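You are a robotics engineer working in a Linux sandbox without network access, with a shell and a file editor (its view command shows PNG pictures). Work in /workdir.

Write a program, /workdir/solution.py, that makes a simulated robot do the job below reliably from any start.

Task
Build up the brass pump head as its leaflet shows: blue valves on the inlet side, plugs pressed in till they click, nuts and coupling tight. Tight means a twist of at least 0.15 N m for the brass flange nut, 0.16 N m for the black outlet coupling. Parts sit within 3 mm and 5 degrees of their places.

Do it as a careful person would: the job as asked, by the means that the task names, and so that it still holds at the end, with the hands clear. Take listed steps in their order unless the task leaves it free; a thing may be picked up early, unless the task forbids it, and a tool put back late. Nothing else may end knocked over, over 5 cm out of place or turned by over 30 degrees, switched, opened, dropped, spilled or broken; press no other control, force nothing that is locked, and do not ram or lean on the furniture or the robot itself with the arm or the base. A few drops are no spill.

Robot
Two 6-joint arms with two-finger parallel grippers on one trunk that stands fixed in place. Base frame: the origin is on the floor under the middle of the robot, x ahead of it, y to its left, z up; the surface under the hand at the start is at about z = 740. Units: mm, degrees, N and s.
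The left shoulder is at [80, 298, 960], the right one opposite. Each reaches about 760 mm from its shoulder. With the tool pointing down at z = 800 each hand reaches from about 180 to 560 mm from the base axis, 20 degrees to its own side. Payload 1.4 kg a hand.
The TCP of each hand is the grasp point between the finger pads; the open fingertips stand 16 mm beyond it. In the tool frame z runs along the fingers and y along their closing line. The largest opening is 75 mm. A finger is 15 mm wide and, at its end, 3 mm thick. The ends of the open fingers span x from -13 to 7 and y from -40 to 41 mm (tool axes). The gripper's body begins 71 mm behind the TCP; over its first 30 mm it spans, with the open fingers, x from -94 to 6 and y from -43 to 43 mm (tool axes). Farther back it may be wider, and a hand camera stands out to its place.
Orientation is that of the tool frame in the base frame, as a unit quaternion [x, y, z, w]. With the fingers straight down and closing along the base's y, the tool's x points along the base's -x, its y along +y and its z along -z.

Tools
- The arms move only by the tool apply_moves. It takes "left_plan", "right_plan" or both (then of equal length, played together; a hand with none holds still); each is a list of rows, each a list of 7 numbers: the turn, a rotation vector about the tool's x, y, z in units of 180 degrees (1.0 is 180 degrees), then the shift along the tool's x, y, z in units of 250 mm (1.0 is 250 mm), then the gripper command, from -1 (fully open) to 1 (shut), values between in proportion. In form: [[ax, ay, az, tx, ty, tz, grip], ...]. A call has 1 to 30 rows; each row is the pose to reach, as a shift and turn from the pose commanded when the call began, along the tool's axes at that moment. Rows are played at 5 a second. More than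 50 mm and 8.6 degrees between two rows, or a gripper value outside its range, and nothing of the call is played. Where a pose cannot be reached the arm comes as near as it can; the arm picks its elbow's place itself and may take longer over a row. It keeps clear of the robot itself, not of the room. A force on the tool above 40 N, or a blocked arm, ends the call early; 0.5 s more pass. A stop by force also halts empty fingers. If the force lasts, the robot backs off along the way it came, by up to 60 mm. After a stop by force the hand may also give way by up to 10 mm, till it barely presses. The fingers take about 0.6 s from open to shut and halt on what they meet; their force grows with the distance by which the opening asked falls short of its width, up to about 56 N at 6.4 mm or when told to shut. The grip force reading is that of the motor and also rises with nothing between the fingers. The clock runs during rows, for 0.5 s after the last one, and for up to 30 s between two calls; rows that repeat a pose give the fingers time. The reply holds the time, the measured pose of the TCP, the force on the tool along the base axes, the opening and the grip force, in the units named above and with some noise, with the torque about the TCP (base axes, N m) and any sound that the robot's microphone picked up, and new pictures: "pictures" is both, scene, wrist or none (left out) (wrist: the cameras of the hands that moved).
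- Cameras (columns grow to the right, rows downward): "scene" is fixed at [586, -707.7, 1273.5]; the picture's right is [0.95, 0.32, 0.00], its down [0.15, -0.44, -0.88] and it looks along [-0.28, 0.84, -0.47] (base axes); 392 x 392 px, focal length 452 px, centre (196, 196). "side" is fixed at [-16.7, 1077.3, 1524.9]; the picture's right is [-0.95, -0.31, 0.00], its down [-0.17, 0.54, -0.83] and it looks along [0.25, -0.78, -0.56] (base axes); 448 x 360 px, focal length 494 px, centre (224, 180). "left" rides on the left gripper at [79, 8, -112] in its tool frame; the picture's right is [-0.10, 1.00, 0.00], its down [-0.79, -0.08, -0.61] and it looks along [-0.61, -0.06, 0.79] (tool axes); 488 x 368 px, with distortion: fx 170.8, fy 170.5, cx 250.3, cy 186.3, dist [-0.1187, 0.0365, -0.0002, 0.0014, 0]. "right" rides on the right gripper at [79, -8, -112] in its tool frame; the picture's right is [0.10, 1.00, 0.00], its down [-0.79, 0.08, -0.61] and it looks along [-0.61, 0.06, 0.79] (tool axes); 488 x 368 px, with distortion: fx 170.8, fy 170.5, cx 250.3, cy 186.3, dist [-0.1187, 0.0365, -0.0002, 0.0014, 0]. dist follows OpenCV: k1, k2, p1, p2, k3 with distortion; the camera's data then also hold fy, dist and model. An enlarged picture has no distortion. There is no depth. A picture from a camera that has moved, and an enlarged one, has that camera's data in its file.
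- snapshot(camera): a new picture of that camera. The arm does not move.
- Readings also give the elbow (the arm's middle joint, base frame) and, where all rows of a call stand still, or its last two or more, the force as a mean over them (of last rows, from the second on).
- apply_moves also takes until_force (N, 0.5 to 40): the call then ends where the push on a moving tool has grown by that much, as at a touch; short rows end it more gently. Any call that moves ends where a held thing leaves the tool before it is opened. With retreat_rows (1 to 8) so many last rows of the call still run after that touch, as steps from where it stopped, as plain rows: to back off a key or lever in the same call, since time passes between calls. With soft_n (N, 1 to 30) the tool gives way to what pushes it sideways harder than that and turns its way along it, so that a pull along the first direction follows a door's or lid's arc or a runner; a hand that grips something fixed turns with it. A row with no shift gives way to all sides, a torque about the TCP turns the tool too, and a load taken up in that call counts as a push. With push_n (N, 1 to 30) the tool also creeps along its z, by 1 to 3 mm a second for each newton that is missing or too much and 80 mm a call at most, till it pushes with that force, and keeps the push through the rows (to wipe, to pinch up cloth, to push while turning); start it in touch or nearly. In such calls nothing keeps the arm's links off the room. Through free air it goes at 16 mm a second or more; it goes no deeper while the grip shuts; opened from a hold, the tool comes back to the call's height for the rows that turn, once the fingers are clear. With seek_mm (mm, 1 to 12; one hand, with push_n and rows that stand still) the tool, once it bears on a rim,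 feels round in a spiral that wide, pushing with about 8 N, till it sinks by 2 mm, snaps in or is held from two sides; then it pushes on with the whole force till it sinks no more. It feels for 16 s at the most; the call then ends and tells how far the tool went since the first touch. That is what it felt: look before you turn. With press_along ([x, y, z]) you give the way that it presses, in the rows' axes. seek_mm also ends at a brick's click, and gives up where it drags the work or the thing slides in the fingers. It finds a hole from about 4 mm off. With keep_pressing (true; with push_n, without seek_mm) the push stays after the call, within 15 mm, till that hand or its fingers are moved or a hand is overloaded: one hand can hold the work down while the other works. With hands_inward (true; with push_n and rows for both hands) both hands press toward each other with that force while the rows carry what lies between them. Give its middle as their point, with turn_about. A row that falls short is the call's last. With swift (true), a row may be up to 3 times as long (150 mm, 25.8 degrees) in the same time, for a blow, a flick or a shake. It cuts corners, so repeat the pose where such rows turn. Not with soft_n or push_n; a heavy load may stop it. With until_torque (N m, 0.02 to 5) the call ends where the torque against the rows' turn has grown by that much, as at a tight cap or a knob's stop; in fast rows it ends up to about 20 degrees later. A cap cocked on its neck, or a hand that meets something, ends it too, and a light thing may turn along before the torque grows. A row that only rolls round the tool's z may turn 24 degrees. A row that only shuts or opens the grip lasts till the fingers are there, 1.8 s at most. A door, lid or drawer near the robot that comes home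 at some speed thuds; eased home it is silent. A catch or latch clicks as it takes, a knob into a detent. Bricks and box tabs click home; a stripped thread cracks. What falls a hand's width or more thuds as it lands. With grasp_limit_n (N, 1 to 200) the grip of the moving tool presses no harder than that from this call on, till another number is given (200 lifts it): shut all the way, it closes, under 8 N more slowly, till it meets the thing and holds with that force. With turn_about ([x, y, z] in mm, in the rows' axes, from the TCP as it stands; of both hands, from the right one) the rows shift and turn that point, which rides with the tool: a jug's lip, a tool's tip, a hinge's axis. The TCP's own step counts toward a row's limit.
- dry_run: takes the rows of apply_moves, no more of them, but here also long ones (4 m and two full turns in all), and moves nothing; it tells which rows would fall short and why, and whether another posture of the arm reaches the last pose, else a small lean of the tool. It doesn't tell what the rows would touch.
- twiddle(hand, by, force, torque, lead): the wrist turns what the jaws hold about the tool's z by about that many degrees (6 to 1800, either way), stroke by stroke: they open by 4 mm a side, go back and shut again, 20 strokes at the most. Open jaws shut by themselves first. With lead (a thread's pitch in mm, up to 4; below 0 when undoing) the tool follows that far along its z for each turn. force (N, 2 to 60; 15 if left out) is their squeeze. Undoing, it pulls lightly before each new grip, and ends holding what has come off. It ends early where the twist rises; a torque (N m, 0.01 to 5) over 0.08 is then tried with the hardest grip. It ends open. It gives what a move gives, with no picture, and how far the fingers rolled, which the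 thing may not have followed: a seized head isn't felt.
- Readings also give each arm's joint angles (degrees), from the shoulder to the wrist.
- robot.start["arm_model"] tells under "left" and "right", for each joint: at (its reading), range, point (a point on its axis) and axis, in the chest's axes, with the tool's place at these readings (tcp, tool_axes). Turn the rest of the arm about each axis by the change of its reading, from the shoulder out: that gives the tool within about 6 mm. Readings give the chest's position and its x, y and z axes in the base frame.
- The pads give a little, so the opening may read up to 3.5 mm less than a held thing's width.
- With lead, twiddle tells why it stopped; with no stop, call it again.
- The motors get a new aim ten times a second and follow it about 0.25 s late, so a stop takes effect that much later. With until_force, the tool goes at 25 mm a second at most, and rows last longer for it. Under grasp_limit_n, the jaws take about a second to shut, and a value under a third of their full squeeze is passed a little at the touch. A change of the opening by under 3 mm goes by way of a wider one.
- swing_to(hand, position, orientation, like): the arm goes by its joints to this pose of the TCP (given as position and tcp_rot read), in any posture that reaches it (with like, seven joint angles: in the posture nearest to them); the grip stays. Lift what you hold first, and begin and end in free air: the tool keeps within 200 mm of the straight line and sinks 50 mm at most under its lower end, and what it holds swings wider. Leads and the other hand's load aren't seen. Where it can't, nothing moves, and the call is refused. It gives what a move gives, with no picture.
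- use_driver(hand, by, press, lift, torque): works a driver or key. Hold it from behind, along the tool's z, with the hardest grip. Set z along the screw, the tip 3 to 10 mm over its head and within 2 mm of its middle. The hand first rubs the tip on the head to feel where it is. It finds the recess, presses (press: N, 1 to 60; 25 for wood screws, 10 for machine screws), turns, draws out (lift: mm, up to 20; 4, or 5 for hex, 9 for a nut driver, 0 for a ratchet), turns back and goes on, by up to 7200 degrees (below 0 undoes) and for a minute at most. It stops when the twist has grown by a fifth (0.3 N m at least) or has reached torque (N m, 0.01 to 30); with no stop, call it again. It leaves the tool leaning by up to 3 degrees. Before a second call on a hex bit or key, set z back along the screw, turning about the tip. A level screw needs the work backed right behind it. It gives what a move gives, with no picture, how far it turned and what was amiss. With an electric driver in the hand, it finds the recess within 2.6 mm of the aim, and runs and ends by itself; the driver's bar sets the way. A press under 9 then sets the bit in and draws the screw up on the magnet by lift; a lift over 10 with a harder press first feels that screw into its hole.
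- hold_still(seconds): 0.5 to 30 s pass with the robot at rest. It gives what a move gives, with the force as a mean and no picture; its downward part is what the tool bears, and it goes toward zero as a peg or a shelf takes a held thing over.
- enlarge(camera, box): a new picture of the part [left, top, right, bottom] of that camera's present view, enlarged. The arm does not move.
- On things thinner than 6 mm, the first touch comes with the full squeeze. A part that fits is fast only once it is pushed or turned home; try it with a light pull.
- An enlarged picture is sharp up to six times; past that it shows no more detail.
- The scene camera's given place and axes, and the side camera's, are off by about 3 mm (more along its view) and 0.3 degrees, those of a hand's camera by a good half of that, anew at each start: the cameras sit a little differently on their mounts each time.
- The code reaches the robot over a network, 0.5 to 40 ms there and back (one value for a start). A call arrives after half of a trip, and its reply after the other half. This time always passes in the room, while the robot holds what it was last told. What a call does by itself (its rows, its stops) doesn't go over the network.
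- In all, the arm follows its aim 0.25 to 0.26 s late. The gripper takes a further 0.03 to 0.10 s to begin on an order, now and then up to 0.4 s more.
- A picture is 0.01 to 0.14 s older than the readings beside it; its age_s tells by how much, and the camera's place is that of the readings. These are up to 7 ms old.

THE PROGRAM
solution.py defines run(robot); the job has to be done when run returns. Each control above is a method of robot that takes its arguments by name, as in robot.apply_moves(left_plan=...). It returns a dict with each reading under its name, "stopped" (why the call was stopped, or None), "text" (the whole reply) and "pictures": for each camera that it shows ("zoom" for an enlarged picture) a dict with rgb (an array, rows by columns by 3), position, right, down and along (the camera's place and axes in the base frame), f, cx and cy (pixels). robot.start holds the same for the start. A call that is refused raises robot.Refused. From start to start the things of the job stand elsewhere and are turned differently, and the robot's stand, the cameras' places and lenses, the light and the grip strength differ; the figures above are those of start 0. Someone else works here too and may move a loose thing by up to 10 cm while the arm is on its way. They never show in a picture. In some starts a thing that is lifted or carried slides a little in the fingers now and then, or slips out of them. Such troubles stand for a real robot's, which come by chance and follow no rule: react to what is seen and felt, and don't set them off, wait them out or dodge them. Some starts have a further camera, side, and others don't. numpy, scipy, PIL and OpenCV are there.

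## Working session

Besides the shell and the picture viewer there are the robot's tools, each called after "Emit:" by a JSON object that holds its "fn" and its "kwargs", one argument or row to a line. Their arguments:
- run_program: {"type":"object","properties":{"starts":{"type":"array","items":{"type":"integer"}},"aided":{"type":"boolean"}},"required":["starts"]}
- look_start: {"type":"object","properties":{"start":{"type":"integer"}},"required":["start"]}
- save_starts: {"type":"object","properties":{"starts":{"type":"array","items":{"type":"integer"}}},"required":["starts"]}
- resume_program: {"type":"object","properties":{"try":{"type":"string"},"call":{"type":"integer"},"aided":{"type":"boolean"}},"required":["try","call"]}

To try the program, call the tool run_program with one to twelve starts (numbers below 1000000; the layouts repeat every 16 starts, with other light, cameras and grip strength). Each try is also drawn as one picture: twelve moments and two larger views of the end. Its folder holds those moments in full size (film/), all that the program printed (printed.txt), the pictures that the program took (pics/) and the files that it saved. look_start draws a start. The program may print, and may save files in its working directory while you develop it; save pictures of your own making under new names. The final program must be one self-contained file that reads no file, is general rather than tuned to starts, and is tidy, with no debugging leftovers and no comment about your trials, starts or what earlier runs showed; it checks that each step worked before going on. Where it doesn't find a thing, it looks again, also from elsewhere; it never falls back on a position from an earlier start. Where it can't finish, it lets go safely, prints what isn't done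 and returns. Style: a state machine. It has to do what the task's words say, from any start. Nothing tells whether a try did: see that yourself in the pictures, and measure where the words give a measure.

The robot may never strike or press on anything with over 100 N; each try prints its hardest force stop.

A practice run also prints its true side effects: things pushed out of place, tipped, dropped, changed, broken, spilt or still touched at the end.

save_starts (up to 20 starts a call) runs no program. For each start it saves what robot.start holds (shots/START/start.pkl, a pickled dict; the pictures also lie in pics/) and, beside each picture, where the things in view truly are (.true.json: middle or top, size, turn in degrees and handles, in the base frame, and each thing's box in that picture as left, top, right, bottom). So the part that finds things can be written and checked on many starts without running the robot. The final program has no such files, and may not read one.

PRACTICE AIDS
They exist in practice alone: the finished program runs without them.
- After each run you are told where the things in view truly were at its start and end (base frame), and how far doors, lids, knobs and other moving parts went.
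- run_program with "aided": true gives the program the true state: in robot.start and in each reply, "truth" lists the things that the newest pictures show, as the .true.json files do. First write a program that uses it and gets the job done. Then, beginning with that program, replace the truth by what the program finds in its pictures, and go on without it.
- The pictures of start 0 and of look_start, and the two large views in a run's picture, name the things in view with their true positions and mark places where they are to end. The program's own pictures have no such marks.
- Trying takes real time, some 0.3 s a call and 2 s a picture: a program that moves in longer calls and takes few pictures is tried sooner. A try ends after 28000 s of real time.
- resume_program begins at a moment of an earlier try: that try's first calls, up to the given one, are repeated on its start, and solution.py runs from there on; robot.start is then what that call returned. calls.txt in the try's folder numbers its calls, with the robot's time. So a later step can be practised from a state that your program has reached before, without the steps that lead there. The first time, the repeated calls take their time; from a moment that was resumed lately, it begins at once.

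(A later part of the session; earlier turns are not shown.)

Emit:
{"fn": "run_program", "kwargs": {
  "starts": [188,190,192,194,204,205,206,207,209,217,218,223]
}}

```text
start 188: the program ran to its end; ended at 2404 s after 1487 calls; force stops 0; side effects: none; picture: runs/040_start188/film.png
truly, at the start (base frame, mm): blue check valve middle [488.0, 357.0, 755.0], turned -152.0 degrees; blue check valve middle [272.0, 191.0, 755.0], turned 48.0 degrees; blue check valve middle [324.0, 363.0, 755.0], turned 128.0 degrees; black valve cover middle [173.0, 49.0, 744.0], turned -91.0 degrees; red check valve middle [572.0, 415.0, 755.0], turned 171.0 degrees; red check valve middle [343.0, 230.0, 755.0], turned 78.0 degrees; red check valve middle [238.0, 418.0, 755.0], turned -170.0 degrees; black valve cover middle [286.0, 55.0, 756.0], turned -94.0 degrees; large jetter middle [386.0, -124.0, 753.0], turned -58.0 degrees; valve plug middle [296.0, 260.0, 750.0], turned 94.0 degrees; valve plug middle [221.0, 204.0, 750.0], turned 77.0 degrees; valve plug middle [174.0, 289.0, 750.0], turned 23.0 degrees; brass flange nut middle [506.0, 27.0, 747.0], turned 66.0 degrees; brass flange nut middle [276.0, -238.0, 747.0], turned 136.0 degrees; valve plug middle [634.0, 282.0, 750.0], turned 33.0 degrees; valve plug middle [510.0, 88.0, 750.0], turned 138.0 degrees
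truly, at the end (base frame, mm): blue check valve middle [378.0, 126.0, 789.0], turned 166.0 degrees; blue check valve middle [378.0, 40.0, 789.0], turned 50.0 degrees; blue check valve middle [378.0, 83.0, 789.0], turned 54.0 degrees; black valve cover middle [432.0, 82.0, 812.0], turned 90.0 degrees; red check valve middle [432.0, 83.0, 789.0], turned 128.0 degrees; red check valve middle [432.0, 39.0, 789.0], turned 65.0 degrees; red check valve middle [432.0, 126.0, 789.0], turned -172.0 degrees; black valve cover middle [377.0, 82.0, 812.0], turned -90.0 degrees; large jetter middle [405.0, -45.0, 811.0], turned -44.0 degrees; valve plug middle [378.0, 126.0, 798.0], turned 33.0 degrees; valve plug middle [432.0, 40.0, 798.0], turned -178.0 degrees; valve plug middle [432.0, 126.0, 798.0], turned 8.0 degrees; brass flange nut middle [378.0, 7.0, 823.0], turned 74.0 degrees; brass flange nut middle [432.0, 159.0, 823.0], turned 152.0 degrees; valve plug middle [432.0, 83.0, 798.0], turned 21.0 degrees; valve plug middle [378.0, 40.0, 798.0], turned 78.0 degrees
GRASP: the fingers didn't close on the plug
GRASP: the fingers didn't close on the plug
INSERT: the plug doesn't go in
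The pump head is built up.

start 190: the program ran to its end; ended at 2209 s after 1346 calls; force stops 0; side effects: none; picture: runs/040_start190/film.png
truly, at the start (base frame, mm): blue check valve middle [280.0, 353.0, 755.0], turned -80.0 degrees; blue check valve middle [376.0, 220.0, 755.0], turned 89.0 degrees; blue check valve middle [406.0, 372.0, 755.0], turned -47.0 degrees; black valve cover middle [189.0, 28.0, 751.0], turned -90.0 degrees; red check valve middle [203.0, 236.0, 755.0], turned -70.0 degrees; red check valve middle [470.0, 290.0, 755.0], turned 66.0 degrees; red check valve middle [575.0, 172.0, 755.0], turned -96.0 degrees; black valve cover middle [279.0, 14.0, 756.0], turned -78.0 degrees; large jetter middle [331.0, -265.0, 753.0], turned 16.0 degrees; valve plug middle [196.0, 296.0, 750.0], turned 178.0 degrees; valve plug middle [543.0, 309.0, 750.0], turned 95.0 degrees; valve plug middle [255.0, 191.0, 750.0], turned 71.0 degrees; brass flange nut middle [323.0, 217.0, 747.0], turned 59.0 degrees; brass flange nut middle [481.0, -217.0, 747.0], turned -85.0 degrees; valve plug middle [457.0, 360.0, 750.0], turned 44.0 degrees; valve plug middle [273.0, 282.0, 750.0], turned 17.0 degrees
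truly, at the end (base frame, mm): blue check valve middle [378.0, 33.0, 789.0], turned -175.0 degrees; blue check valve middle [378.0, -10.0, 789.0], turned 72.0 degrees; blue check valve middle [378.0, 76.0, 789.0], turned -51.0 degrees; black valve cover middle [431.0, 33.0, 812.0], turned 90.0 degrees; red check valve middle [432.0, 76.0, 789.0], turned 171.0 degrees; red check valve middle [432.0, 33.0, 789.0], turned 49.0 degrees; red check valve middle [432.0, -10.0, 789.0], turned -127.0 degrees; black valve cover middle [377.0, 33.0, 812.0], turned -90.0 degrees; large jetter middle [405.0, -95.0, 811.0], turned 91.0 degrees; valve plug middle [432.0, 76.0, 798.0], turned -148.0 degrees; valve plug middle [432.0, -10.0, 798.0], turned 21.0 degrees; valve plug middle [378.0, 33.0, 798.0], turned 73.0 degrees; brass flange nut middle [378.0, 109.0, 823.0], turned -97.0 degrees; brass flange nut middle [432.0, 109.0, 823.0], turned -85.0 degrees; valve plug middle [432.0, 33.0, 798.0], turned -14.0 degrees; valve plug middle [378.0, 76.0, 798.0], turned -58.0 degrees
The pump head is built up.

start 192: the program ran to its end; ended at 1934 s after 1097 calls; force stops 0; side effects: none; picture: runs/040_start192/film.png
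truly, at the start (base frame, mm): blue check valve middle [298.0, 375.0, 755.0], turned 116.0 degrees; blue check valve middle [550.0, 158.0, 755.0], turned -54.0 degrees; blue check valve middle [528.0, 97.0, 755.0], turned 72.0 degrees; black valve cover middle [218.0, 23.0, 756.0], turned -99.0 degrees; red check valve middle [210.0, 283.0, 755.0], turned -57.0 degrees; red check valve middle [413.0, 281.0, 755.0], turned -163.0 degrees; red check valve middle [544.0, 247.0, 755.0], turned 145.0 degrees; black valve cover middle [280.0, 18.0, 756.0], turned -90.0 degrees; large jetter middle [313.0, -72.0, 748.0], turned 98.0 degrees; valve plug middle [222.0, 351.0, 750.0], turned 9.0 degrees; valve plug middle [431.0, 202.0, 750.0], turned -95.0 degrees; valve plug middle [355.0, 235.0, 750.0], turned -10.0 degrees; brass flange nut middle [311.0, -207.0, 747.0], turned 9.0 degrees; brass flange nut middle [285.0, -131.0, 747.0], turned 53.0 degrees; valve plug middle [241.0, 225.0, 750.0], turned -159.0 degrees; valve plug middle [374.0, 166.0, 750.0], turned -115.0 degrees
truly, at the end (base frame, mm): blue check valve middle [378.0, 76.0, 789.0], turned 51.0 degrees; blue check valve middle [378.0, 33.0, 789.0], turned -70.0 degrees; blue check valve middle [378.0, -10.0, 789.0], turned 41.0 degrees; black valve cover middle [431.0, 32.0, 812.0], turned -90.0 degrees; red check valve middle [432.0, 76.0, 789.0], turned 137.0 degrees; red check valve middle [432.0, 32.0, 789.0], turned 168.0 degrees; red check valve middle [432.0, -10.0, 789.0], turned 98.0 degrees; black valve cover middle [377.0, 33.0, 812.0], turned -90.0 degrees; large jetter middle [405.0, -96.0, 811.0], turned -61.0 degrees; valve plug middle [432.0, 76.0, 798.0], turned -66.0 degrees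; valve plug middle [378.0, 33.0, 798.0], turned -127.0 degrees; valve plug middle [432.0, -10.0, 798.0], turned -65.0 degrees; brass flange nut middle [432.0, 109.0, 823.0], turned -38.0 degrees; brass flange nut middle [378.0, -43.0, 823.0], turned 145.0 degrees; valve plug middle [378.0, 76.0, 798.0], turned 158.0 degrees; valve plug middle [378.0, -10.0, 798.0], turned -111.0 degrees
GRASP: the fingers didn't close on the plug
The pump head is built up.

start 194: the program ran to its end; ended at 2053 s after 1240 calls; force stops 0; side effects: none; picture: runs/040_start194/film.png
truly, at the start (base frame, mm): blue check valve middle [466.0, 219.0, 755.0], turned 26.0 degrees; blue check valve middle [235.0, 285.0, 755.0], turned 135.0 degrees; blue check valve middle [378.0, 236.0, 755.0], turned -166.0 degrees; black valve cover middle [220.0, -32.0, 756.0], turned -90.0 degrees; red check valve middle [544.0, 24.0, 755.0], turned 118.0 degrees; red check valve middle [211.0, 171.0, 755.0], turned -149.0 degrees; red check valve middle [514.0, -23.0, 755.0], turned 34.0 degrees; black valve cover middle [280.0, -32.0, 756.0], turned -90.0 degrees; large jetter middle [373.0, -221.0, 753.0], turned -180.0 degrees; valve plug middle [447.0, 271.0, 750.0], turned -100.0 degrees; valve plug middle [519.0, -92.0, 750.0], turned -155.0 degrees; valve plug middle [177.0, 37.0, 750.0], turned 2.0 degrees; brass flange nut middle [314.0, -221.0, 747.0], turned -67.0 degrees; brass flange nut middle [259.0, -162.0, 747.0], turned 101.0 degrees; valve plug middle [440.0, 140.0, 750.0], turned 112.0 degrees; valve plug middle [219.0, 100.0, 750.0], turned -44.0 degrees
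truly, at the end (base frame, mm): blue check valve middle [378.0, -61.0, 789.0], turned -35.0 degrees; blue check valve middle [378.0, 26.0, 789.0], turned 66.0 degrees; blue check valve middle [378.0, -17.0, 789.0], turned 165.0 degrees; black valve cover middle [377.0, -17.0, 812.0], turned -90.0 degrees; red check valve middle [431.0, -17.0, 789.0], turned 100.0 degrees; red check valve middle [432.0, 26.0, 789.0], turned 92.0 degrees; red check valve middle [432.0, -61.0, 789.0], turned 4.0 degrees; black valve cover middle [431.0, -17.0, 812.0], turned -90.0 degrees; large jetter middle [406.0, -145.0, 811.0], turned 87.0 degrees; valve plug middle [432.0, 25.0, 798.0], turned -145.0 degrees; valve plug middle [378.0, -60.0, 798.0], turned -123.0 degrees; valve plug middle [432.0, -61.0, 798.0], turned 121.0 degrees; brass flange nut middle [378.0, 59.0, 823.0], turned 168.0 degrees; brass flange nut middle [378.0, -93.0, 823.0], turned -158.0 degrees; valve plug middle [378.0, -17.0, 798.0], turned 39.0 degrees; valve plug middle [378.0, 26.0, 798.0], turned -105.0 degrees
The pump head is built up.

start 204: the program ran to its end; ended at 1937 s after 1077 calls; force stops 0; side effects: none; picture: runs/040_start204/film.png
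truly, at the start (base frame, mm): blue check valve middle [488.0, 357.0, 755.0], turned -152.0 degrees; blue check valve middle [272.0, 191.0, 755.0], turned 48.0 degrees; blue check valve middle [324.0, 363.0, 755.0], turned 128.0 degrees; black valve cover middle [173.0, 48.0, 744.0], turned -91.0 degrees; red check valve middle [573.0, 415.0, 755.0], turned 171.0 degrees; red check valve middle [343.0, 230.0, 755.0], turned 78.0 degrees; red check valve middle [238.0, 418.0, 755.0], turned -170.0 degrees; black valve cover middle [286.0, 55.0, 756.0], turned -94.0 degrees; large jetter middle [386.0, -124.0, 753.0], turned -58.0 degrees; valve plug middle [296.0, 260.0, 750.0], turned 94.0 degrees; valve plug middle [221.0, 204.0, 750.0], turned 77.0 degrees; valve plug middle [174.0, 289.0, 750.0], turned 23.0 degrees; brass flange nut middle [506.0, 27.0, 747.0], turned 66.0 degrees; brass flange nut middle [276.0, -238.0, 747.0], turned 136.0 degrees; valve plug middle [634.0, 281.0, 750.0], turned 33.0 degrees; valve plug middle [510.0, 88.0, 750.0], turned 138.0 degrees
truly, at the end (base frame, mm): blue check valve middle [378.0, 126.0, 789.0], turned 148.0 degrees; blue check valve middle [378.0, 39.0, 789.0], turned 37.0 degrees; blue check valve middle [377.0, 82.0, 789.0], turned 52.0 degrees; black valve cover middle [431.0, 82.0, 812.0], turned 90.0 degrees; red check valve middle [432.0, 83.0, 789.0], turned 127.0 degrees; red check valve middle [432.0, 40.0, 789.0], turned 88.0 degrees; red check valve middle [432.0, 125.0, 789.0], turned 160.0 degrees; black valve cover middle [377.0, 82.0, 812.0], turned -90.0 degrees; large jetter middle [405.0, -46.0, 811.0], turned -44.0 degrees; valve plug middle [378.0, 125.0, 798.0], turned 33.0 degrees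; valve plug middle [432.0, 40.0, 798.0], turned -178.0 degrees; valve plug middle [432.0, 125.0, 798.0], turned 115.0 degrees; brass flange nut middle [378.0, 6.0, 823.0], turned 75.0 degrees; brass flange nut middle [432.0, 159.0, 823.0], turned 152.0 degrees; valve plug middle [432.0, 83.0, 798.0], turned -11.0 degrees; valve plug middle [378.0, 39.0, 798.0], turned 78.0 degrees
The pump head is built up.

start 205: the program ran to its end; ended at 2048 s after 1239 calls; force stops 0; side effects: none; picture: runs/040_start205/film.png
truly, at the start (base frame, mm): blue check valve middle [435.0, 230.0, 755.0], turned 12.0 degrees; blue check valve middle [518.0, 3.0, 755.0], turned 116.0 degrees; blue check valve middle [228.0, 119.0, 755.0], turned 119.0 degrees; black valve cover middle [202.0, -111.0, 756.0], turned -97.0 degrees; red check valve middle [389.0, 46.0, 755.0], turned -43.0 degrees; red check valve middle [280.0, 40.0, 755.0], turned 178.0 degrees; red check valve middle [175.0, 162.0, 755.0], turned 42.0 degrees; black valve cover middle [285.0, -141.0, 756.0], turned -95.0 degrees; large jetter middle [373.0, -365.0, 753.0], turned 82.0 degrees; valve plug middle [300.0, 132.0, 750.0], turned 84.0 degrees; valve plug middle [489.0, -120.0, 750.0], turned 29.0 degrees; valve plug middle [339.0, 80.0, 750.0], turned 71.0 degrees; brass flange nut middle [531.0, -206.0, 747.0], turned -22.0 degrees; brass flange nut middle [455.0, -352.0, 747.0], turned 78.0 degrees; valve plug middle [492.0, 55.0, 750.0], turned -77.0 degrees; valve plug middle [431.0, 122.0, 750.0], turned 145.0 degrees
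truly, at the end (base frame, mm): blue check valve middle [378.0, -75.0, 789.0], turned -36.0 degrees; blue check valve middle [378.0, -161.0, 789.0], turned 85.0 degrees; blue check valve middle [378.0, -118.0, 789.0], turned 76.0 degrees; black valve cover middle [431.0, -118.0, 812.0], turned 90.0 degrees; red check valve middle [432.0, -161.0, 789.0], turned -163.0 degrees; red check valve middle [432.0, -118.0, 789.0], turned 141.0 degrees; red check valve middle [432.0, -75.0, 789.0], turned -107.0 degrees; black valve cover middle [377.0, -118.0, 812.0], turned -90.0 degrees; large jetter middle [405.0, -245.0, 811.0], turned 65.0 degrees; valve plug middle [432.0, -75.0, 798.0], turned 99.0 degrees; valve plug middle [378.0, -161.0, 798.0], turned 88.0 degrees; valve plug middle [378.0, -75.0, 798.0], turned 84.0 degrees; brass flange nut middle [378.0, -194.0, 823.0], turned 74.0 degrees; brass flange nut middle [432.0, -193.0, 823.0], turned 15.0 degrees; valve plug middle [432.0, -160.0, 798.0], turned -107.0 degrees; valve plug middle [432.0, -117.0, 798.0], turned 132.0 degrees
The pump head is built up.

start 206: the program ran to its end; ended at 612 s after 440 calls; force stops 0; side effects: none; picture: runs/040_start206/film.png
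truly, at the start (base frame, mm): blue check valve middle [280.0, 353.0, 755.0], turned -80.0 degrees; blue check valve middle [376.0, 220.0, 755.0], turned 89.0 degrees; blue check valve middle [406.0, 372.0, 755.0], turned -47.0 degrees; black valve cover middle [189.0, 28.0, 751.0], turned -90.0 degrees; red check valve middle [203.0, 236.0, 755.0], turned -70.0 degrees; red check valve middle [470.0, 290.0, 755.0], turned 66.0 degrees; red check valve middle [575.0, 172.0, 755.0], turned -96.0 degrees; black valve cover middle [279.0, 14.0, 756.0], turned -78.0 degrees; large jetter middle [331.0, -265.0, 753.0], turned 16.0 degrees; valve plug middle [196.0, 296.0, 750.0], turned 178.0 degrees; valve plug middle [543.0, 309.0, 750.0], turned 95.0 degrees; valve plug middle [255.0, 191.0, 750.0], turned 71.0 degrees; brass flange nut middle [323.0, 217.0, 747.0], turned 59.0 degrees; brass flange nut middle [481.0, -217.0, 747.0], turned -85.0 degrees; valve plug middle [457.0, 360.0, 750.0], turned 44.0 degrees; valve plug middle [273.0, 282.0, 750.0], turned 17.0 degrees
truly, at the end (base frame, mm): blue check valve middle [378.0, 33.0, 789.0], turned -85.0 degrees; blue check valve middle [378.0, -11.0, 789.0], turned 3.0 degrees; blue check valve middle [378.0, 76.0, 789.0], turned -23.0 degrees; black valve cover middle [189.0, 28.0, 751.0], turned -90.0 degrees; red check valve middle [432.0, 76.0, 789.0], turned 156.0 degrees; red check valve middle [432.0, 33.0, 789.0], turned 37.0 degrees; red check valve middle [432.0, -10.0, 789.0], turned -125.0 degrees; black valve cover middle [279.0, 14.0, 756.0], turned -78.0 degrees; large jetter middle [331.0, -265.0, 753.0], turned 16.0 degrees; valve plug middle [432.0, 33.0, 798.0], turned -150.0 degrees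; valve plug middle [432.0, -10.0, 798.0], turned 20.0 degrees; valve plug middle [378.0, 33.0, 798.0], turned 73.0 degrees; brass flange nut middle [323.0, 217.0, 747.0], turned 59.0 degrees; brass flange nut middle [481.0, -217.0, 747.0], turned -85.0 degrees; valve plug middle [490.0, 192.0, 753.0], turned -123.0 degrees; valve plug middle [378.0, 76.0, 798.0], turned -59.0 degrees
CARRY: the left arm was stopped: stopped in row 9 (left hand): the held thing left the tool; the commanded pose is now the measured one
No loose plug was seen.
No loose plug was seen.
No loose plug was seen.
No loose plug was seen.
Not done: 1 x plug
Not done: 2 x cover
Not done: 4 x nut
Not done: 1 x jetter
Not done: 1 x coupling

start 207: the program ran to its end; ended at 2074 s after 1329 calls; force stops 0; side effects: none; picture: runs/040_start207/film.png
truly, at the start (base frame, mm): blue check valve middle [454.0, 222.0, 755.0], turned 20.0 degrees; blue check valve middle [496.0, 140.0, 755.0], turned -171.0 degrees; blue check valve middle [275.0, 159.0, 755.0], turned 153.0 degrees; black valve cover middle [192.0, -155.0, 754.0], turned -78.0 degrees; red check valve middle [281.0, 221.0, 755.0], turned -55.0 degrees; red check valve middle [513.0, -40.0, 755.0], turned -163.0 degrees; red check valve middle [214.0, 7.0, 755.0], turned -90.0 degrees; black valve cover middle [282.0, -142.0, 756.0], turned -81.0 degrees; large jetter middle [284.0, -403.0, 753.0], turned -13.0 degrees; valve plug middle [292.0, 87.0, 750.0], turned -118.0 degrees; valve plug middle [590.0, 112.0, 750.0], turned -152.0 degrees; valve plug middle [348.0, 55.0, 750.0], turned 162.0 degrees; brass flange nut middle [462.0, -369.0, 747.0], turned -4.0 degrees; brass flange nut middle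 [205.0, -422.0, 747.0], turned -39.0 degrees; valve plug middle [522.0, -90.0, 750.0], turned -51.0 degrees; valve plug middle [279.0, 19.0, 750.0], turned 151.0 degrees
truly, at the end (base frame, mm): blue check valve middle [378.0, -75.0, 789.0], turned -26.0 degrees; blue check valve middle [378.0, -160.0, 789.0], turned 141.0 degrees; blue check valve middle [378.0, -117.0, 789.0], turned 107.0 degrees; black valve cover middle [431.0, -118.0, 812.0], turned -90.0 degrees; red check valve middle [432.0, -75.0, 789.0], turned -101.0 degrees; red check valve middle [432.0, -161.0, 789.0], turned -179.0 degrees; red check valve middle [432.0, -117.0, 789.0], turned -74.0 degrees; black valve cover middle [377.0, -117.0, 812.0], turned -90.0 degrees; large jetter middle [405.0, -246.0, 811.0], turned 31.0 degrees; valve plug middle [432.0, -117.0, 798.0], turned -150.0 degrees; valve plug middle [432.0, -74.0, 798.0], turned 147.0 degrees; valve plug middle [378.0, -75.0, 798.0], turned 178.0 degrees; brass flange nut middle [378.0, -41.0, 823.0], turned -84.0 degrees; brass flange nut middle [432.0, -193.0, 823.0], turned 58.0 degrees; valve plug middle [378.0, -160.0, 798.0], turned -20.0 degrees; valve plug middle [378.0, -118.0, 798.0], turned 121.0 degrees
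The pump head is built up.

start 209: the program ran to its end; ended at 2084 s after 1244 calls; force stops 0; side effects: none; picture: runs/040_start209/film.png
truly, at the start (base frame, mm): blue check valve middle [292.0, 180.0, 755.0], turned -65.0 degrees; blue check valve middle [506.0, 234.0, 755.0], turned 75.0 degrees; blue check valve middle [629.0, 142.0, 755.0], turned -62.0 degrees; black valve cover middle [288.0, 3.0, 752.0], turned -86.0 degrees; red check valve middle [557.0, 195.0, 755.0], turned 131.0 degrees; red check valve middle [621.0, 376.0, 755.0], turned -159.0 degrees; red check valve middle [390.0, 154.0, 755.0], turned -58.0 degrees; black valve cover middle [374.0, 16.0, 756.0], turned -82.0 degrees; large jetter middle [532.0, -195.0, 753.0], turned -74.0 degrees; valve plug middle [682.0, 302.0, 750.0], turned -109.0 degrees; valve plug middle [332.0, 248.0, 750.0], turned -141.0 degrees; valve plug middle [621.0, 42.0, 750.0], turned -143.0 degrees; brass flange nut middle [448.0, -194.0, 747.0], turned -160.0 degrees; brass flange nut middle [326.0, -132.0, 747.0], turned 69.0 degrees; valve plug middle [483.0, 348.0, 750.0], turned -165.0 degrees; valve plug middle [277.0, 344.0, 750.0], turned -129.0 degrees
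truly, at the end (base frame, mm): blue check valve middle [478.0, 76.0, 789.0], turned -29.0 degrees; blue check valve middle [478.0, 33.0, 789.0], turned 43.0 degrees; blue check valve middle [478.0, -11.0, 789.0], turned -79.0 degrees; black valve cover middle [531.0, 33.0, 812.0], turned 90.0 degrees; red check valve middle [532.0, -10.0, 789.0], turned 115.0 degrees; red check valve middle [532.0, 76.0, 789.0], turned 172.0 degrees; red check valve middle [532.0, 33.0, 789.0], turned -72.0 degrees; black valve cover middle [477.0, 33.0, 812.0], turned -90.0 degrees; large jetter middle [505.0, -95.0, 811.0], turned -44.0 degrees; valve plug middle [532.0, -10.0, 798.0], turned -152.0 degrees; valve plug middle [532.0, 33.0, 798.0], turned -174.0 degrees; valve plug middle [478.0, -10.0, 798.0], turned -127.0 degrees; brass flange nut middle [532.0, -43.0, 823.0], turned -59.0 degrees; brass flange nut middle [478.0, 109.0, 823.0], turned 41.0 degrees; valve plug middle [478.0, 76.0, 798.0], turned 120.0 degrees; valve plug middle [532.0, 76.0, 798.0], turned 96.0 degrees
APPROACH: the plug doesn't lie as it did
The pump head is built up.

start 217: the program ran to its end; ended at 1844 s after 1021 calls; force stops 0; side effects: none; picture: runs/040_start217/film.png
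truly, at the start (base frame, mm): blue check valve middle [532.0, 166.0, 755.0], turned -62.0 degrees; blue check valve middle [524.0, 29.0, 755.0], turned -133.0 degrees; blue check valve middle [542.0, 84.0, 755.0], turned 57.0 degrees; black valve cover middle [205.0, -82.0, 752.0], turned -86.0 degrees; red check valve middle [299.0, 172.0, 755.0], turned 12.0 degrees; red check valve middle [277.0, 360.0, 755.0], turned 80.0 degrees; red check valve middle [191.0, 347.0, 755.0], turned 73.0 degrees; black valve cover middle [296.0, 18.0, 756.0], turned -87.0 degrees; large jetter middle [348.0, -152.0, 753.0], turned -60.0 degrees; valve plug middle [522.0, 245.0, 750.0], turned -11.0 degrees; valve plug middle [381.0, 267.0, 750.0], turned 145.0 degrees; valve plug middle [422.0, 368.0, 750.0], turned -49.0 degrees; brass flange nut middle [282.0, -200.0, 747.0], turned 23.0 degrees; brass flange nut middle [486.0, -241.0, 747.0], turned 175.0 degrees; valve plug middle [223.0, 122.0, 750.0], turned -21.0 degrees; valve plug middle [214.0, 185.0, 750.0], turned 67.0 degrees
truly, at the end (base frame, mm): blue check valve middle [378.0, 75.0, 789.0], turned -86.0 degrees; blue check valve middle [377.0, -11.0, 789.0], turned -169.0 degrees; blue check valve middle [378.0, 33.0, 789.0], turned 38.0 degrees; black valve cover middle [431.0, 32.0, 812.0], turned -90.0 degrees; red check valve middle [432.0, -11.0, 789.0], turned 28.0 degrees; red check valve middle [432.0, 32.0, 789.0], turned 9.0 degrees; red check valve middle [432.0, 76.0, 789.0], turned -32.0 degrees; black valve cover middle [377.0, 32.0, 812.0], turned -90.0 degrees; large jetter middle [405.0, -95.0, 811.0], turned -75.0 degrees; valve plug middle [432.0, -10.0, 798.0], turned -72.0 degrees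; valve plug middle [378.0, 75.0, 798.0], turned 113.0 degrees; valve plug middle [432.0, 75.0, 798.0], turned -167.0 degrees; brass flange nut middle [378.0, -44.0, 823.0], turned 26.0 degrees; brass flange nut middle [378.0, 108.0, 823.0], turned 161.0 degrees; valve plug middle [378.0, 33.0, 798.0], turned -52.0 degrees; valve plug middle [432.0, 32.0, 798.0], turned 158.0 degrees
The pump head is built up.

start 218: the program ran to its end; ended at 1941 s after 1158 calls; force stops 0; side effects: none; picture: runs/040_start218/film.png
truly, at the start (base frame, mm): blue check valve middle [269.0, 255.0, 755.0], turned -7.0 degrees; blue check valve middle [544.0, 381.0, 755.0], turned 26.0 degrees; blue check valve middle [656.0, 217.0, 755.0], turned 6.0 degrees; black valve cover middle [291.0, 13.0, 753.0], turned -85.0 degrees; red check valve middle [430.0, 242.0, 755.0], turned -42.0 degrees; red check valve middle [511.0, 210.0, 755.0], turned 159.0 degrees; red check valve middle [402.0, 298.0, 755.0], turned 55.0 degrees; black valve cover middle [390.0, -1.0, 756.0], turned -86.0 degrees; large jetter middle [385.0, -151.0, 753.0], turned -103.0 degrees; valve plug middle [599.0, 193.0, 750.0], turned -76.0 degrees; valve plug middle [620.0, 126.0, 750.0], turned -110.0 degrees; valve plug middle [521.0, 324.0, 750.0], turned 7.0 degrees; brass flange nut middle [590.0, -261.0, 747.0], turned -47.0 degrees; brass flange nut middle [332.0, -214.0, 747.0], turned -59.0 degrees; valve plug middle [676.0, 388.0, 750.0], turned 129.0 degrees; valve plug middle [469.0, 333.0, 750.0], turned 156.0 degrees
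truly, at the end (base frame, mm): blue check valve middle [478.0, 33.0, 789.0], turned 24.0 degrees; blue check valve middle [478.0, 76.0, 789.0], turned -34.0 degrees; blue check valve middle [478.0, -11.0, 789.0], turned -19.0 degrees; black valve cover middle [531.0, 33.0, 812.0], turned 90.0 degrees; red check valve middle [532.0, 33.0, 789.0], turned -54.0 degrees; red check valve middle [532.0, -11.0, 789.0], turned 142.0 degrees; red check valve middle [532.0, 75.0, 789.0], turned 42.0 degrees; black valve cover middle [477.0, 33.0, 812.0], turned -90.0 degrees; large jetter middle [505.0, -95.0, 811.0], turned -108.0 degrees; valve plug middle [478.0, 75.0, 798.0], turned -121.0 degrees; valve plug middle [478.0, -11.0, 798.0], turned -124.0 degrees; valve plug middle [532.0, -10.0, 798.0], turned -44.0 degrees; brass flange nut middle [532.0, -44.0, 823.0], turned -30.0 degrees; brass flange nut middle [532.0, 108.0, 823.0], turned -97.0 degrees; valve plug middle [532.0, 75.0, 798.0], turned 34.0 degrees; valve plug middle [532.0, 32.0, 798.0], turned 124.0 degrees
The pump head is built up.

start 223: the program ran to its end; ended at 1895 s after 1081 calls; force stops 0; side effects: none; picture: runs/040_start223/film.png
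truly, at the start (base frame, mm): blue check valve middle [454.0, 222.0, 755.0], turned 20.0 degrees; blue check valve middle [496.0, 140.0, 755.0], turned -171.0 degrees; blue check valve middle [275.0, 159.0, 755.0], turned 153.0 degrees; black valve cover middle [192.0, -155.0, 754.0], turned -78.0 degrees; red check valve middle [281.0, 221.0, 755.0], turned -55.0 degrees; red check valve middle [513.0, -40.0, 755.0], turned -163.0 degrees; red check valve middle [214.0, 7.0, 755.0], turned -90.0 degrees; black valve cover middle [282.0, -142.0, 756.0], turned -81.0 degrees; large jetter middle [284.0, -403.0, 753.0], turned -13.0 degrees; valve plug middle [292.0, 87.0, 750.0], turned -118.0 degrees; valve plug middle [590.0, 112.0, 750.0], turned -152.0 degrees; valve plug middle [348.0, 55.0, 750.0], turned 162.0 degrees; brass flange nut middle [462.0, -369.0, 747.0], turned -4.0 degrees; brass flange nut middle [205.0, -422.0, 747.0], turned -39.0 degrees; valve plug middle [522.0, -90.0, 750.0], turned -51.0 degrees; valve plug middle [279.0, 19.0, 750.0], turned 151.0 degrees
truly, at the end (base frame, mm): blue check valve middle [378.0, -75.0, 789.0], turned -25.0 degrees; blue check valve middle [378.0, -160.0, 789.0], turned 138.0 degrees; blue check valve middle [378.0, -118.0, 789.0], turned 109.0 degrees; black valve cover middle [431.0, -117.0, 812.0], turned 90.0 degrees; red check valve middle [432.0, -74.0, 789.0], turned -91.0 degrees; red check valve middle [431.0, -161.0, 789.0], turned -133.0 degrees; red check valve middle [432.0, -118.0, 789.0], turned -103.0 degrees; black valve cover middle [377.0, -117.0, 812.0], turned -90.0 degrees; large jetter middle [405.0, -246.0, 811.0], turned 31.0 degrees; valve plug middle [432.0, -117.0,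 798.0], turned -148.0 degrees; valve plug middle [432.0, -74.0, 798.0], turned 141.0 degrees; valve plug middle [378.0, -75.0, 798.0], turned 177.0 degrees; brass flange nut middle [378.0, -42.0, 823.0], turned -83.0 degrees; brass flange nut middle [432.0, -193.0, 823.0], turned 69.0 degrees; valve plug middle [378.0, -161.0, 798.0], turned -19.0 degrees; valve plug middle [378.0, -118.0, 798.0], turned 136.0 degrees
The pump head is built up.
```

```bash
cd /workdir && cat tools/raw.py; ls runs/040_start206/pics | wc -l; ls runs/040_start206/pics | tail -5; grep -n "left the tool" runs/040_start206/calls.txt | cut -c1-200; head -c 600 runs/040_start206/pics/$(ls runs/040_start206/pics | grep json | tail -1)
```

```text
"""./py tools/raw.py RUN a b [OUT cols size]: list (and tile) the raw pictures of calls a..b"""
from dev import *
d='runs/'+sys.argv[1]; calls=[l.split() for l in open(d+'/calls.txt') if l[0].isdigit()]
E=[c for c in calls if c[3]=='enlarge']; fs=sorted(glob.glob(d+'/pics/*zoom.png'),key=lambda f:int(os.path.basename(f).split('_')[0]))
print(len(E),len(fs)); ims=[]
want=lambda n: n in map(int,sys.argv[2].split(',')) if ',' in sys.argv[2] else int(sys.argv[2])<=n<=int(sys.argv[3])
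for c,f in zip(E[::-1],fs[::-1]):
    if not want(int(c[0])): continue
    J=json.load(open(f[:-3]+'json')); J=J.get('camera',J) if isinstance(J.get('camera'),dict) else J; im=np.array(Image.open(f).convert('RGB'))
    P=camera_pose(J); r=P.R@unit(np.array([(im.shape[1]/2-J['cx'])/J['f'],(im.shape[0]/2-J['cy'])/J['f'],1])); t=(745-P.p[2])/r[2]
    s=f"{c[0]} {c[1]}s at {(P.p+t*r)[:2].round()} w {im.shape[1]/J['f']*t:.0f}"
    if len(sys.argv)>4:
        k=int(sys.argv[6])/max(im.shape[:2]); ims.append(label(cv2.resize(((im/255.)**.75*255).astype(np.uint8),None,fx=k,fy=k,interpolation=cv2.INTER_AREA),s))
    else: ims.append(s+' '+os.path.basename(f)+' cam '+str(P.p.round()))
tile(ims[::-1],f'view/{sys.argv[4]}.png',int(sys.argv[5])) if len(sys.argv)>4 else print('\n'.join(ims[::-1]))
404
482_zoom.png
483_zoom.json
483_zoom.png
484_zoom.json
484_zoom.png
{"position": [206.9, -294.7, 1063.7], "right": [-0.1429, 0.9897, 0.0111], "down": [0.7669, 0.1036, 0.6334], "along": [0.6257, 0.099, -0.7738], "f": 1043.0, "cx": 253.6, "cy": 307.5, "age_s": 0.024}
```

View /workdir/runs/040_start206/film.png

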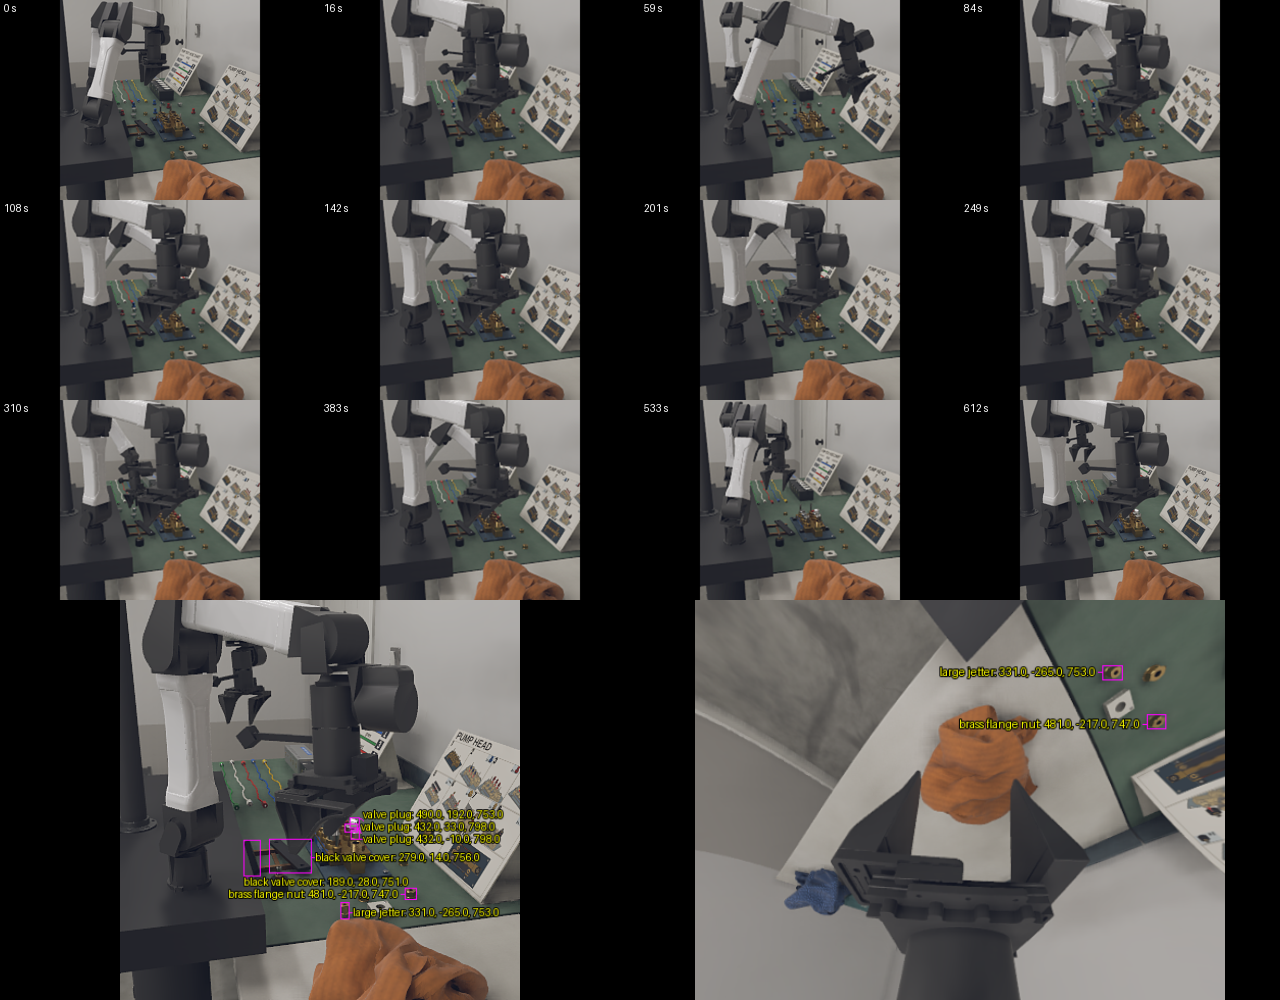

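```bash
cd /workdir && ls runs/040_start206 && tail -30 runs/040_start206/printed.txt && cat tools/raw.py && tail -150 runs/040_start206/calls.txt | cut -c1-150 | head -160
```

```text
calls.txt
film
film.png
pics
printed.txt
solution.py
CARRY: the left arm was stopped: stopped in row 9 (left hand): the held thing left the tool; the commanded pose is now the measured one
No loose plug was seen.
No loose plug was seen.
No loose plug was seen.
No loose plug was seen.
Not done: 1 x plug
Not done: 2 x cover
Not done: 4 x nut
Not done: 1 x jetter
Not done: 1 x coupling
"""./py tools/raw.py RUN a b [OUT cols size]: list (and tile) the raw pictures of calls a..b"""
from dev import *
d='runs/'+sys.argv[1]; calls=[l.split() for l in open(d+'/calls.txt') if l[0].isdigit()]
E=[c for c in calls if c[3]=='enlarge']; fs=sorted(glob.glob(d+'/pics/*zoom.png'),key=lambda f:int(os.path.basename(f).split('_')[0]))
print(len(E),len(fs)); ims=[]
want=lambda n: n in map(int,sys.argv[2].split(',')) if ',' in sys.argv[2] else int(sys.argv[2])<=n<=int(sys.argv[3])
for c,f in zip(E[::-1],fs[::-1]):
    if not want(int(c[0])): continue
    J=json.load(open(f[:-3]+'json')); J=J.get('camera',J) if isinstance(J.get('camera'),dict) else J; im=np.array(Image.open(f).convert('RGB'))
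    P=camera_pose(J); r=P.R@unit(np.array([(im.shape[1]/2-J['cx'])/J['f'],(im.shape[0]/2-J['cy'])/J['f'],1])); t=(745-P.p[2])/r[2]
    s=f"{c[0]} {c[1]}s at {(P.p+t*r)[:2].round()} w {im.shape[1]/J['f']*t:.0f}"
    if len(sys.argv)>4:
        k=int(sys.argv[6])/max(im.shape[:2]); ims.append(label(cv2.resize(((im/255.)**.75*255).astype(np.uint8),None,fx=k,fy=k,interpolation=cv2.INTER_AREA),s))
    else: ims.append(s+' '+os.path.basename(f)+' cam '+str(P.p.round()))
tile(ims[::-1],f'view/{sys.argv[4]}.png',int(sys.argv[5])) if len(sys.argv)>4 else print('\n'.join(ims[::-1]))
291 422.5 s apply_moves
292 423.8 s apply_moves
293 425.3 s apply_moves
294 425.4 s enlarge
295 426.6 s apply_moves
296 430.4 s apply_moves
297 430.4 s enlarge
298 430.6 s enlarge
299 435.2 s apply_moves
300 436.5 s apply_moves
301 438.4 s apply_moves
302 438.5 s enlarge
303 441.2 s apply_moves
304 441.9 s swing_to
305 443.5 s apply_moves
306 445.7 s apply_moves
307 445.7 s enlarge
308 446.2 s enlarge
309 446.4 s enlarge
310 448.8 s apply_moves
311 453.3 s apply_moves
312 453.4 s enlarge
313 453.6 s enlarge
314 456.5 s apply_moves
315 460.7 s apply_moves
316 461.5 s apply_moves
317 463.9 s apply_moves
318 463.9 s enlarge
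319 468.3 s apply_moves
320 468.3 s enlarge
321 471.1 s apply_moves
322 471.1 s enlarge
323 473.5 s apply_moves
324 475.2 s apply_moves
325 478.8 s apply_moves
326 480.0 s apply_moves
327 481.1 s apply_moves
328 482.3 s apply_moves
329 483.4 s apply_moves
330 484.7 s apply_moves
331 486.2 s apply_moves
332 486.3 s enlarge
333 491.4 s apply_moves
334 491.5 s enlarge
335 491.9 s enlarge
336 494.4 s apply_moves
337 494.4 s enlarge
338 494.9 s enlarge
339 495.1 s enlarge
340 498.2 s apply_moves
341 498.2 s enlarge
342 498.6 s enlarge
343 498.8 s enlarge
344 499.8 s enlarge
345 503.1 s apply_moves
346 503.1 s enlarge
347 503.7 s enlarge
348 503.8 s enlarge
349 505.0 s enlarge
350 505.9 s enlarge
351 510.7 s apply_moves
352 511.5 s swing_to
353 515.5 s apply_moves
354 515.5 s enlarge
355 516.0 s enlarge
356 518.5 s apply_moves
357 518.5 s enlarge
358 519.0 s enlarge
359 521.3 s apply_moves
360 521.3 s enlarge
361 521.8 s enlarge
362 521.9 s enlarge
363 523.1 s enlarge
364 526.9 s apply_moves
365 527.0 s enlarge
366 527.3 s enlarge
367 527.5 s enlarge
368 528.8 s enlarge
369 532.7 s apply_moves
370 532.7 s enlarge
371 533.0 s enlarge
372 535.5 s apply_moves
373 535.6 s enlarge
374 536.0 s enlarge
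375 538.1 s apply_moves
376 538.1 s enlarge
377 538.5 s enlarge
378 538.6 s enlarge
379 540.0 s enlarge
380 541.1 s enlarge
381 545.7 s apply_moves
382 545.7 s enlarge
383 546.1 s enlarge
384 546.3 s enlarge
385 547.4 s enlarge
386 551.7 s apply_moves
387 552.5 s swing_to
388 556.3 s apply_moves
389 556.3 s enlarge
390 556.7 s enlarge
391 559.0 s apply_moves
392 559.0 s enlarge
393 559.4 s enlarge
394 559.6 s enlarge
395 562.7 s apply_moves
396 562.7 s enlarge
397 563.0 s enlarge
398 563.2 s enlarge
399 564.1 s enlarge
400 568.5 s apply_moves
401 568.5 s enlarge
402 569.0 s enlarge
403 569.1 s enlarge
404 569.9 s enlarge
405 571.1 s enlarge
406 575.0 s apply_moves
407 575.1 s enlarge
408 575.4 s enlarge
409 577.9 s apply_moves
410 577.9 s enlarge
411 578.3 s enlarge
412 578.4 s enlarge
413 581.5 s apply_moves
414 581.6 s enlarge
415 581.9 s enlarge
416 582.0 s enlarge
417 583.4 s enlarge
418 586.3 s apply_moves
419 586.3 s enlarge
420 586.9 s enlarge
421 589.9 s apply_moves
422 590.7 s swing_to
423 594.5 s apply_moves
424 594.5 s enlarge
425 594.9 s enlarge
426 597.2 s apply_moves
427 597.2 s enlarge
428 597.7 s enlarge
429 599.7 s apply_moves
430 599.8 s enlarge
431 600.1 s enlarge
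432 600.2 s enlarge
433 601.4 s enlarge
434 604.6 s apply_moves
435 604.7 s enlarge
436 605.0 s enlarge
437 605.2 s enlarge
438 607.0 s apply_moves
439 608.9 s apply_moves
440 611.7 s apply_moves
```

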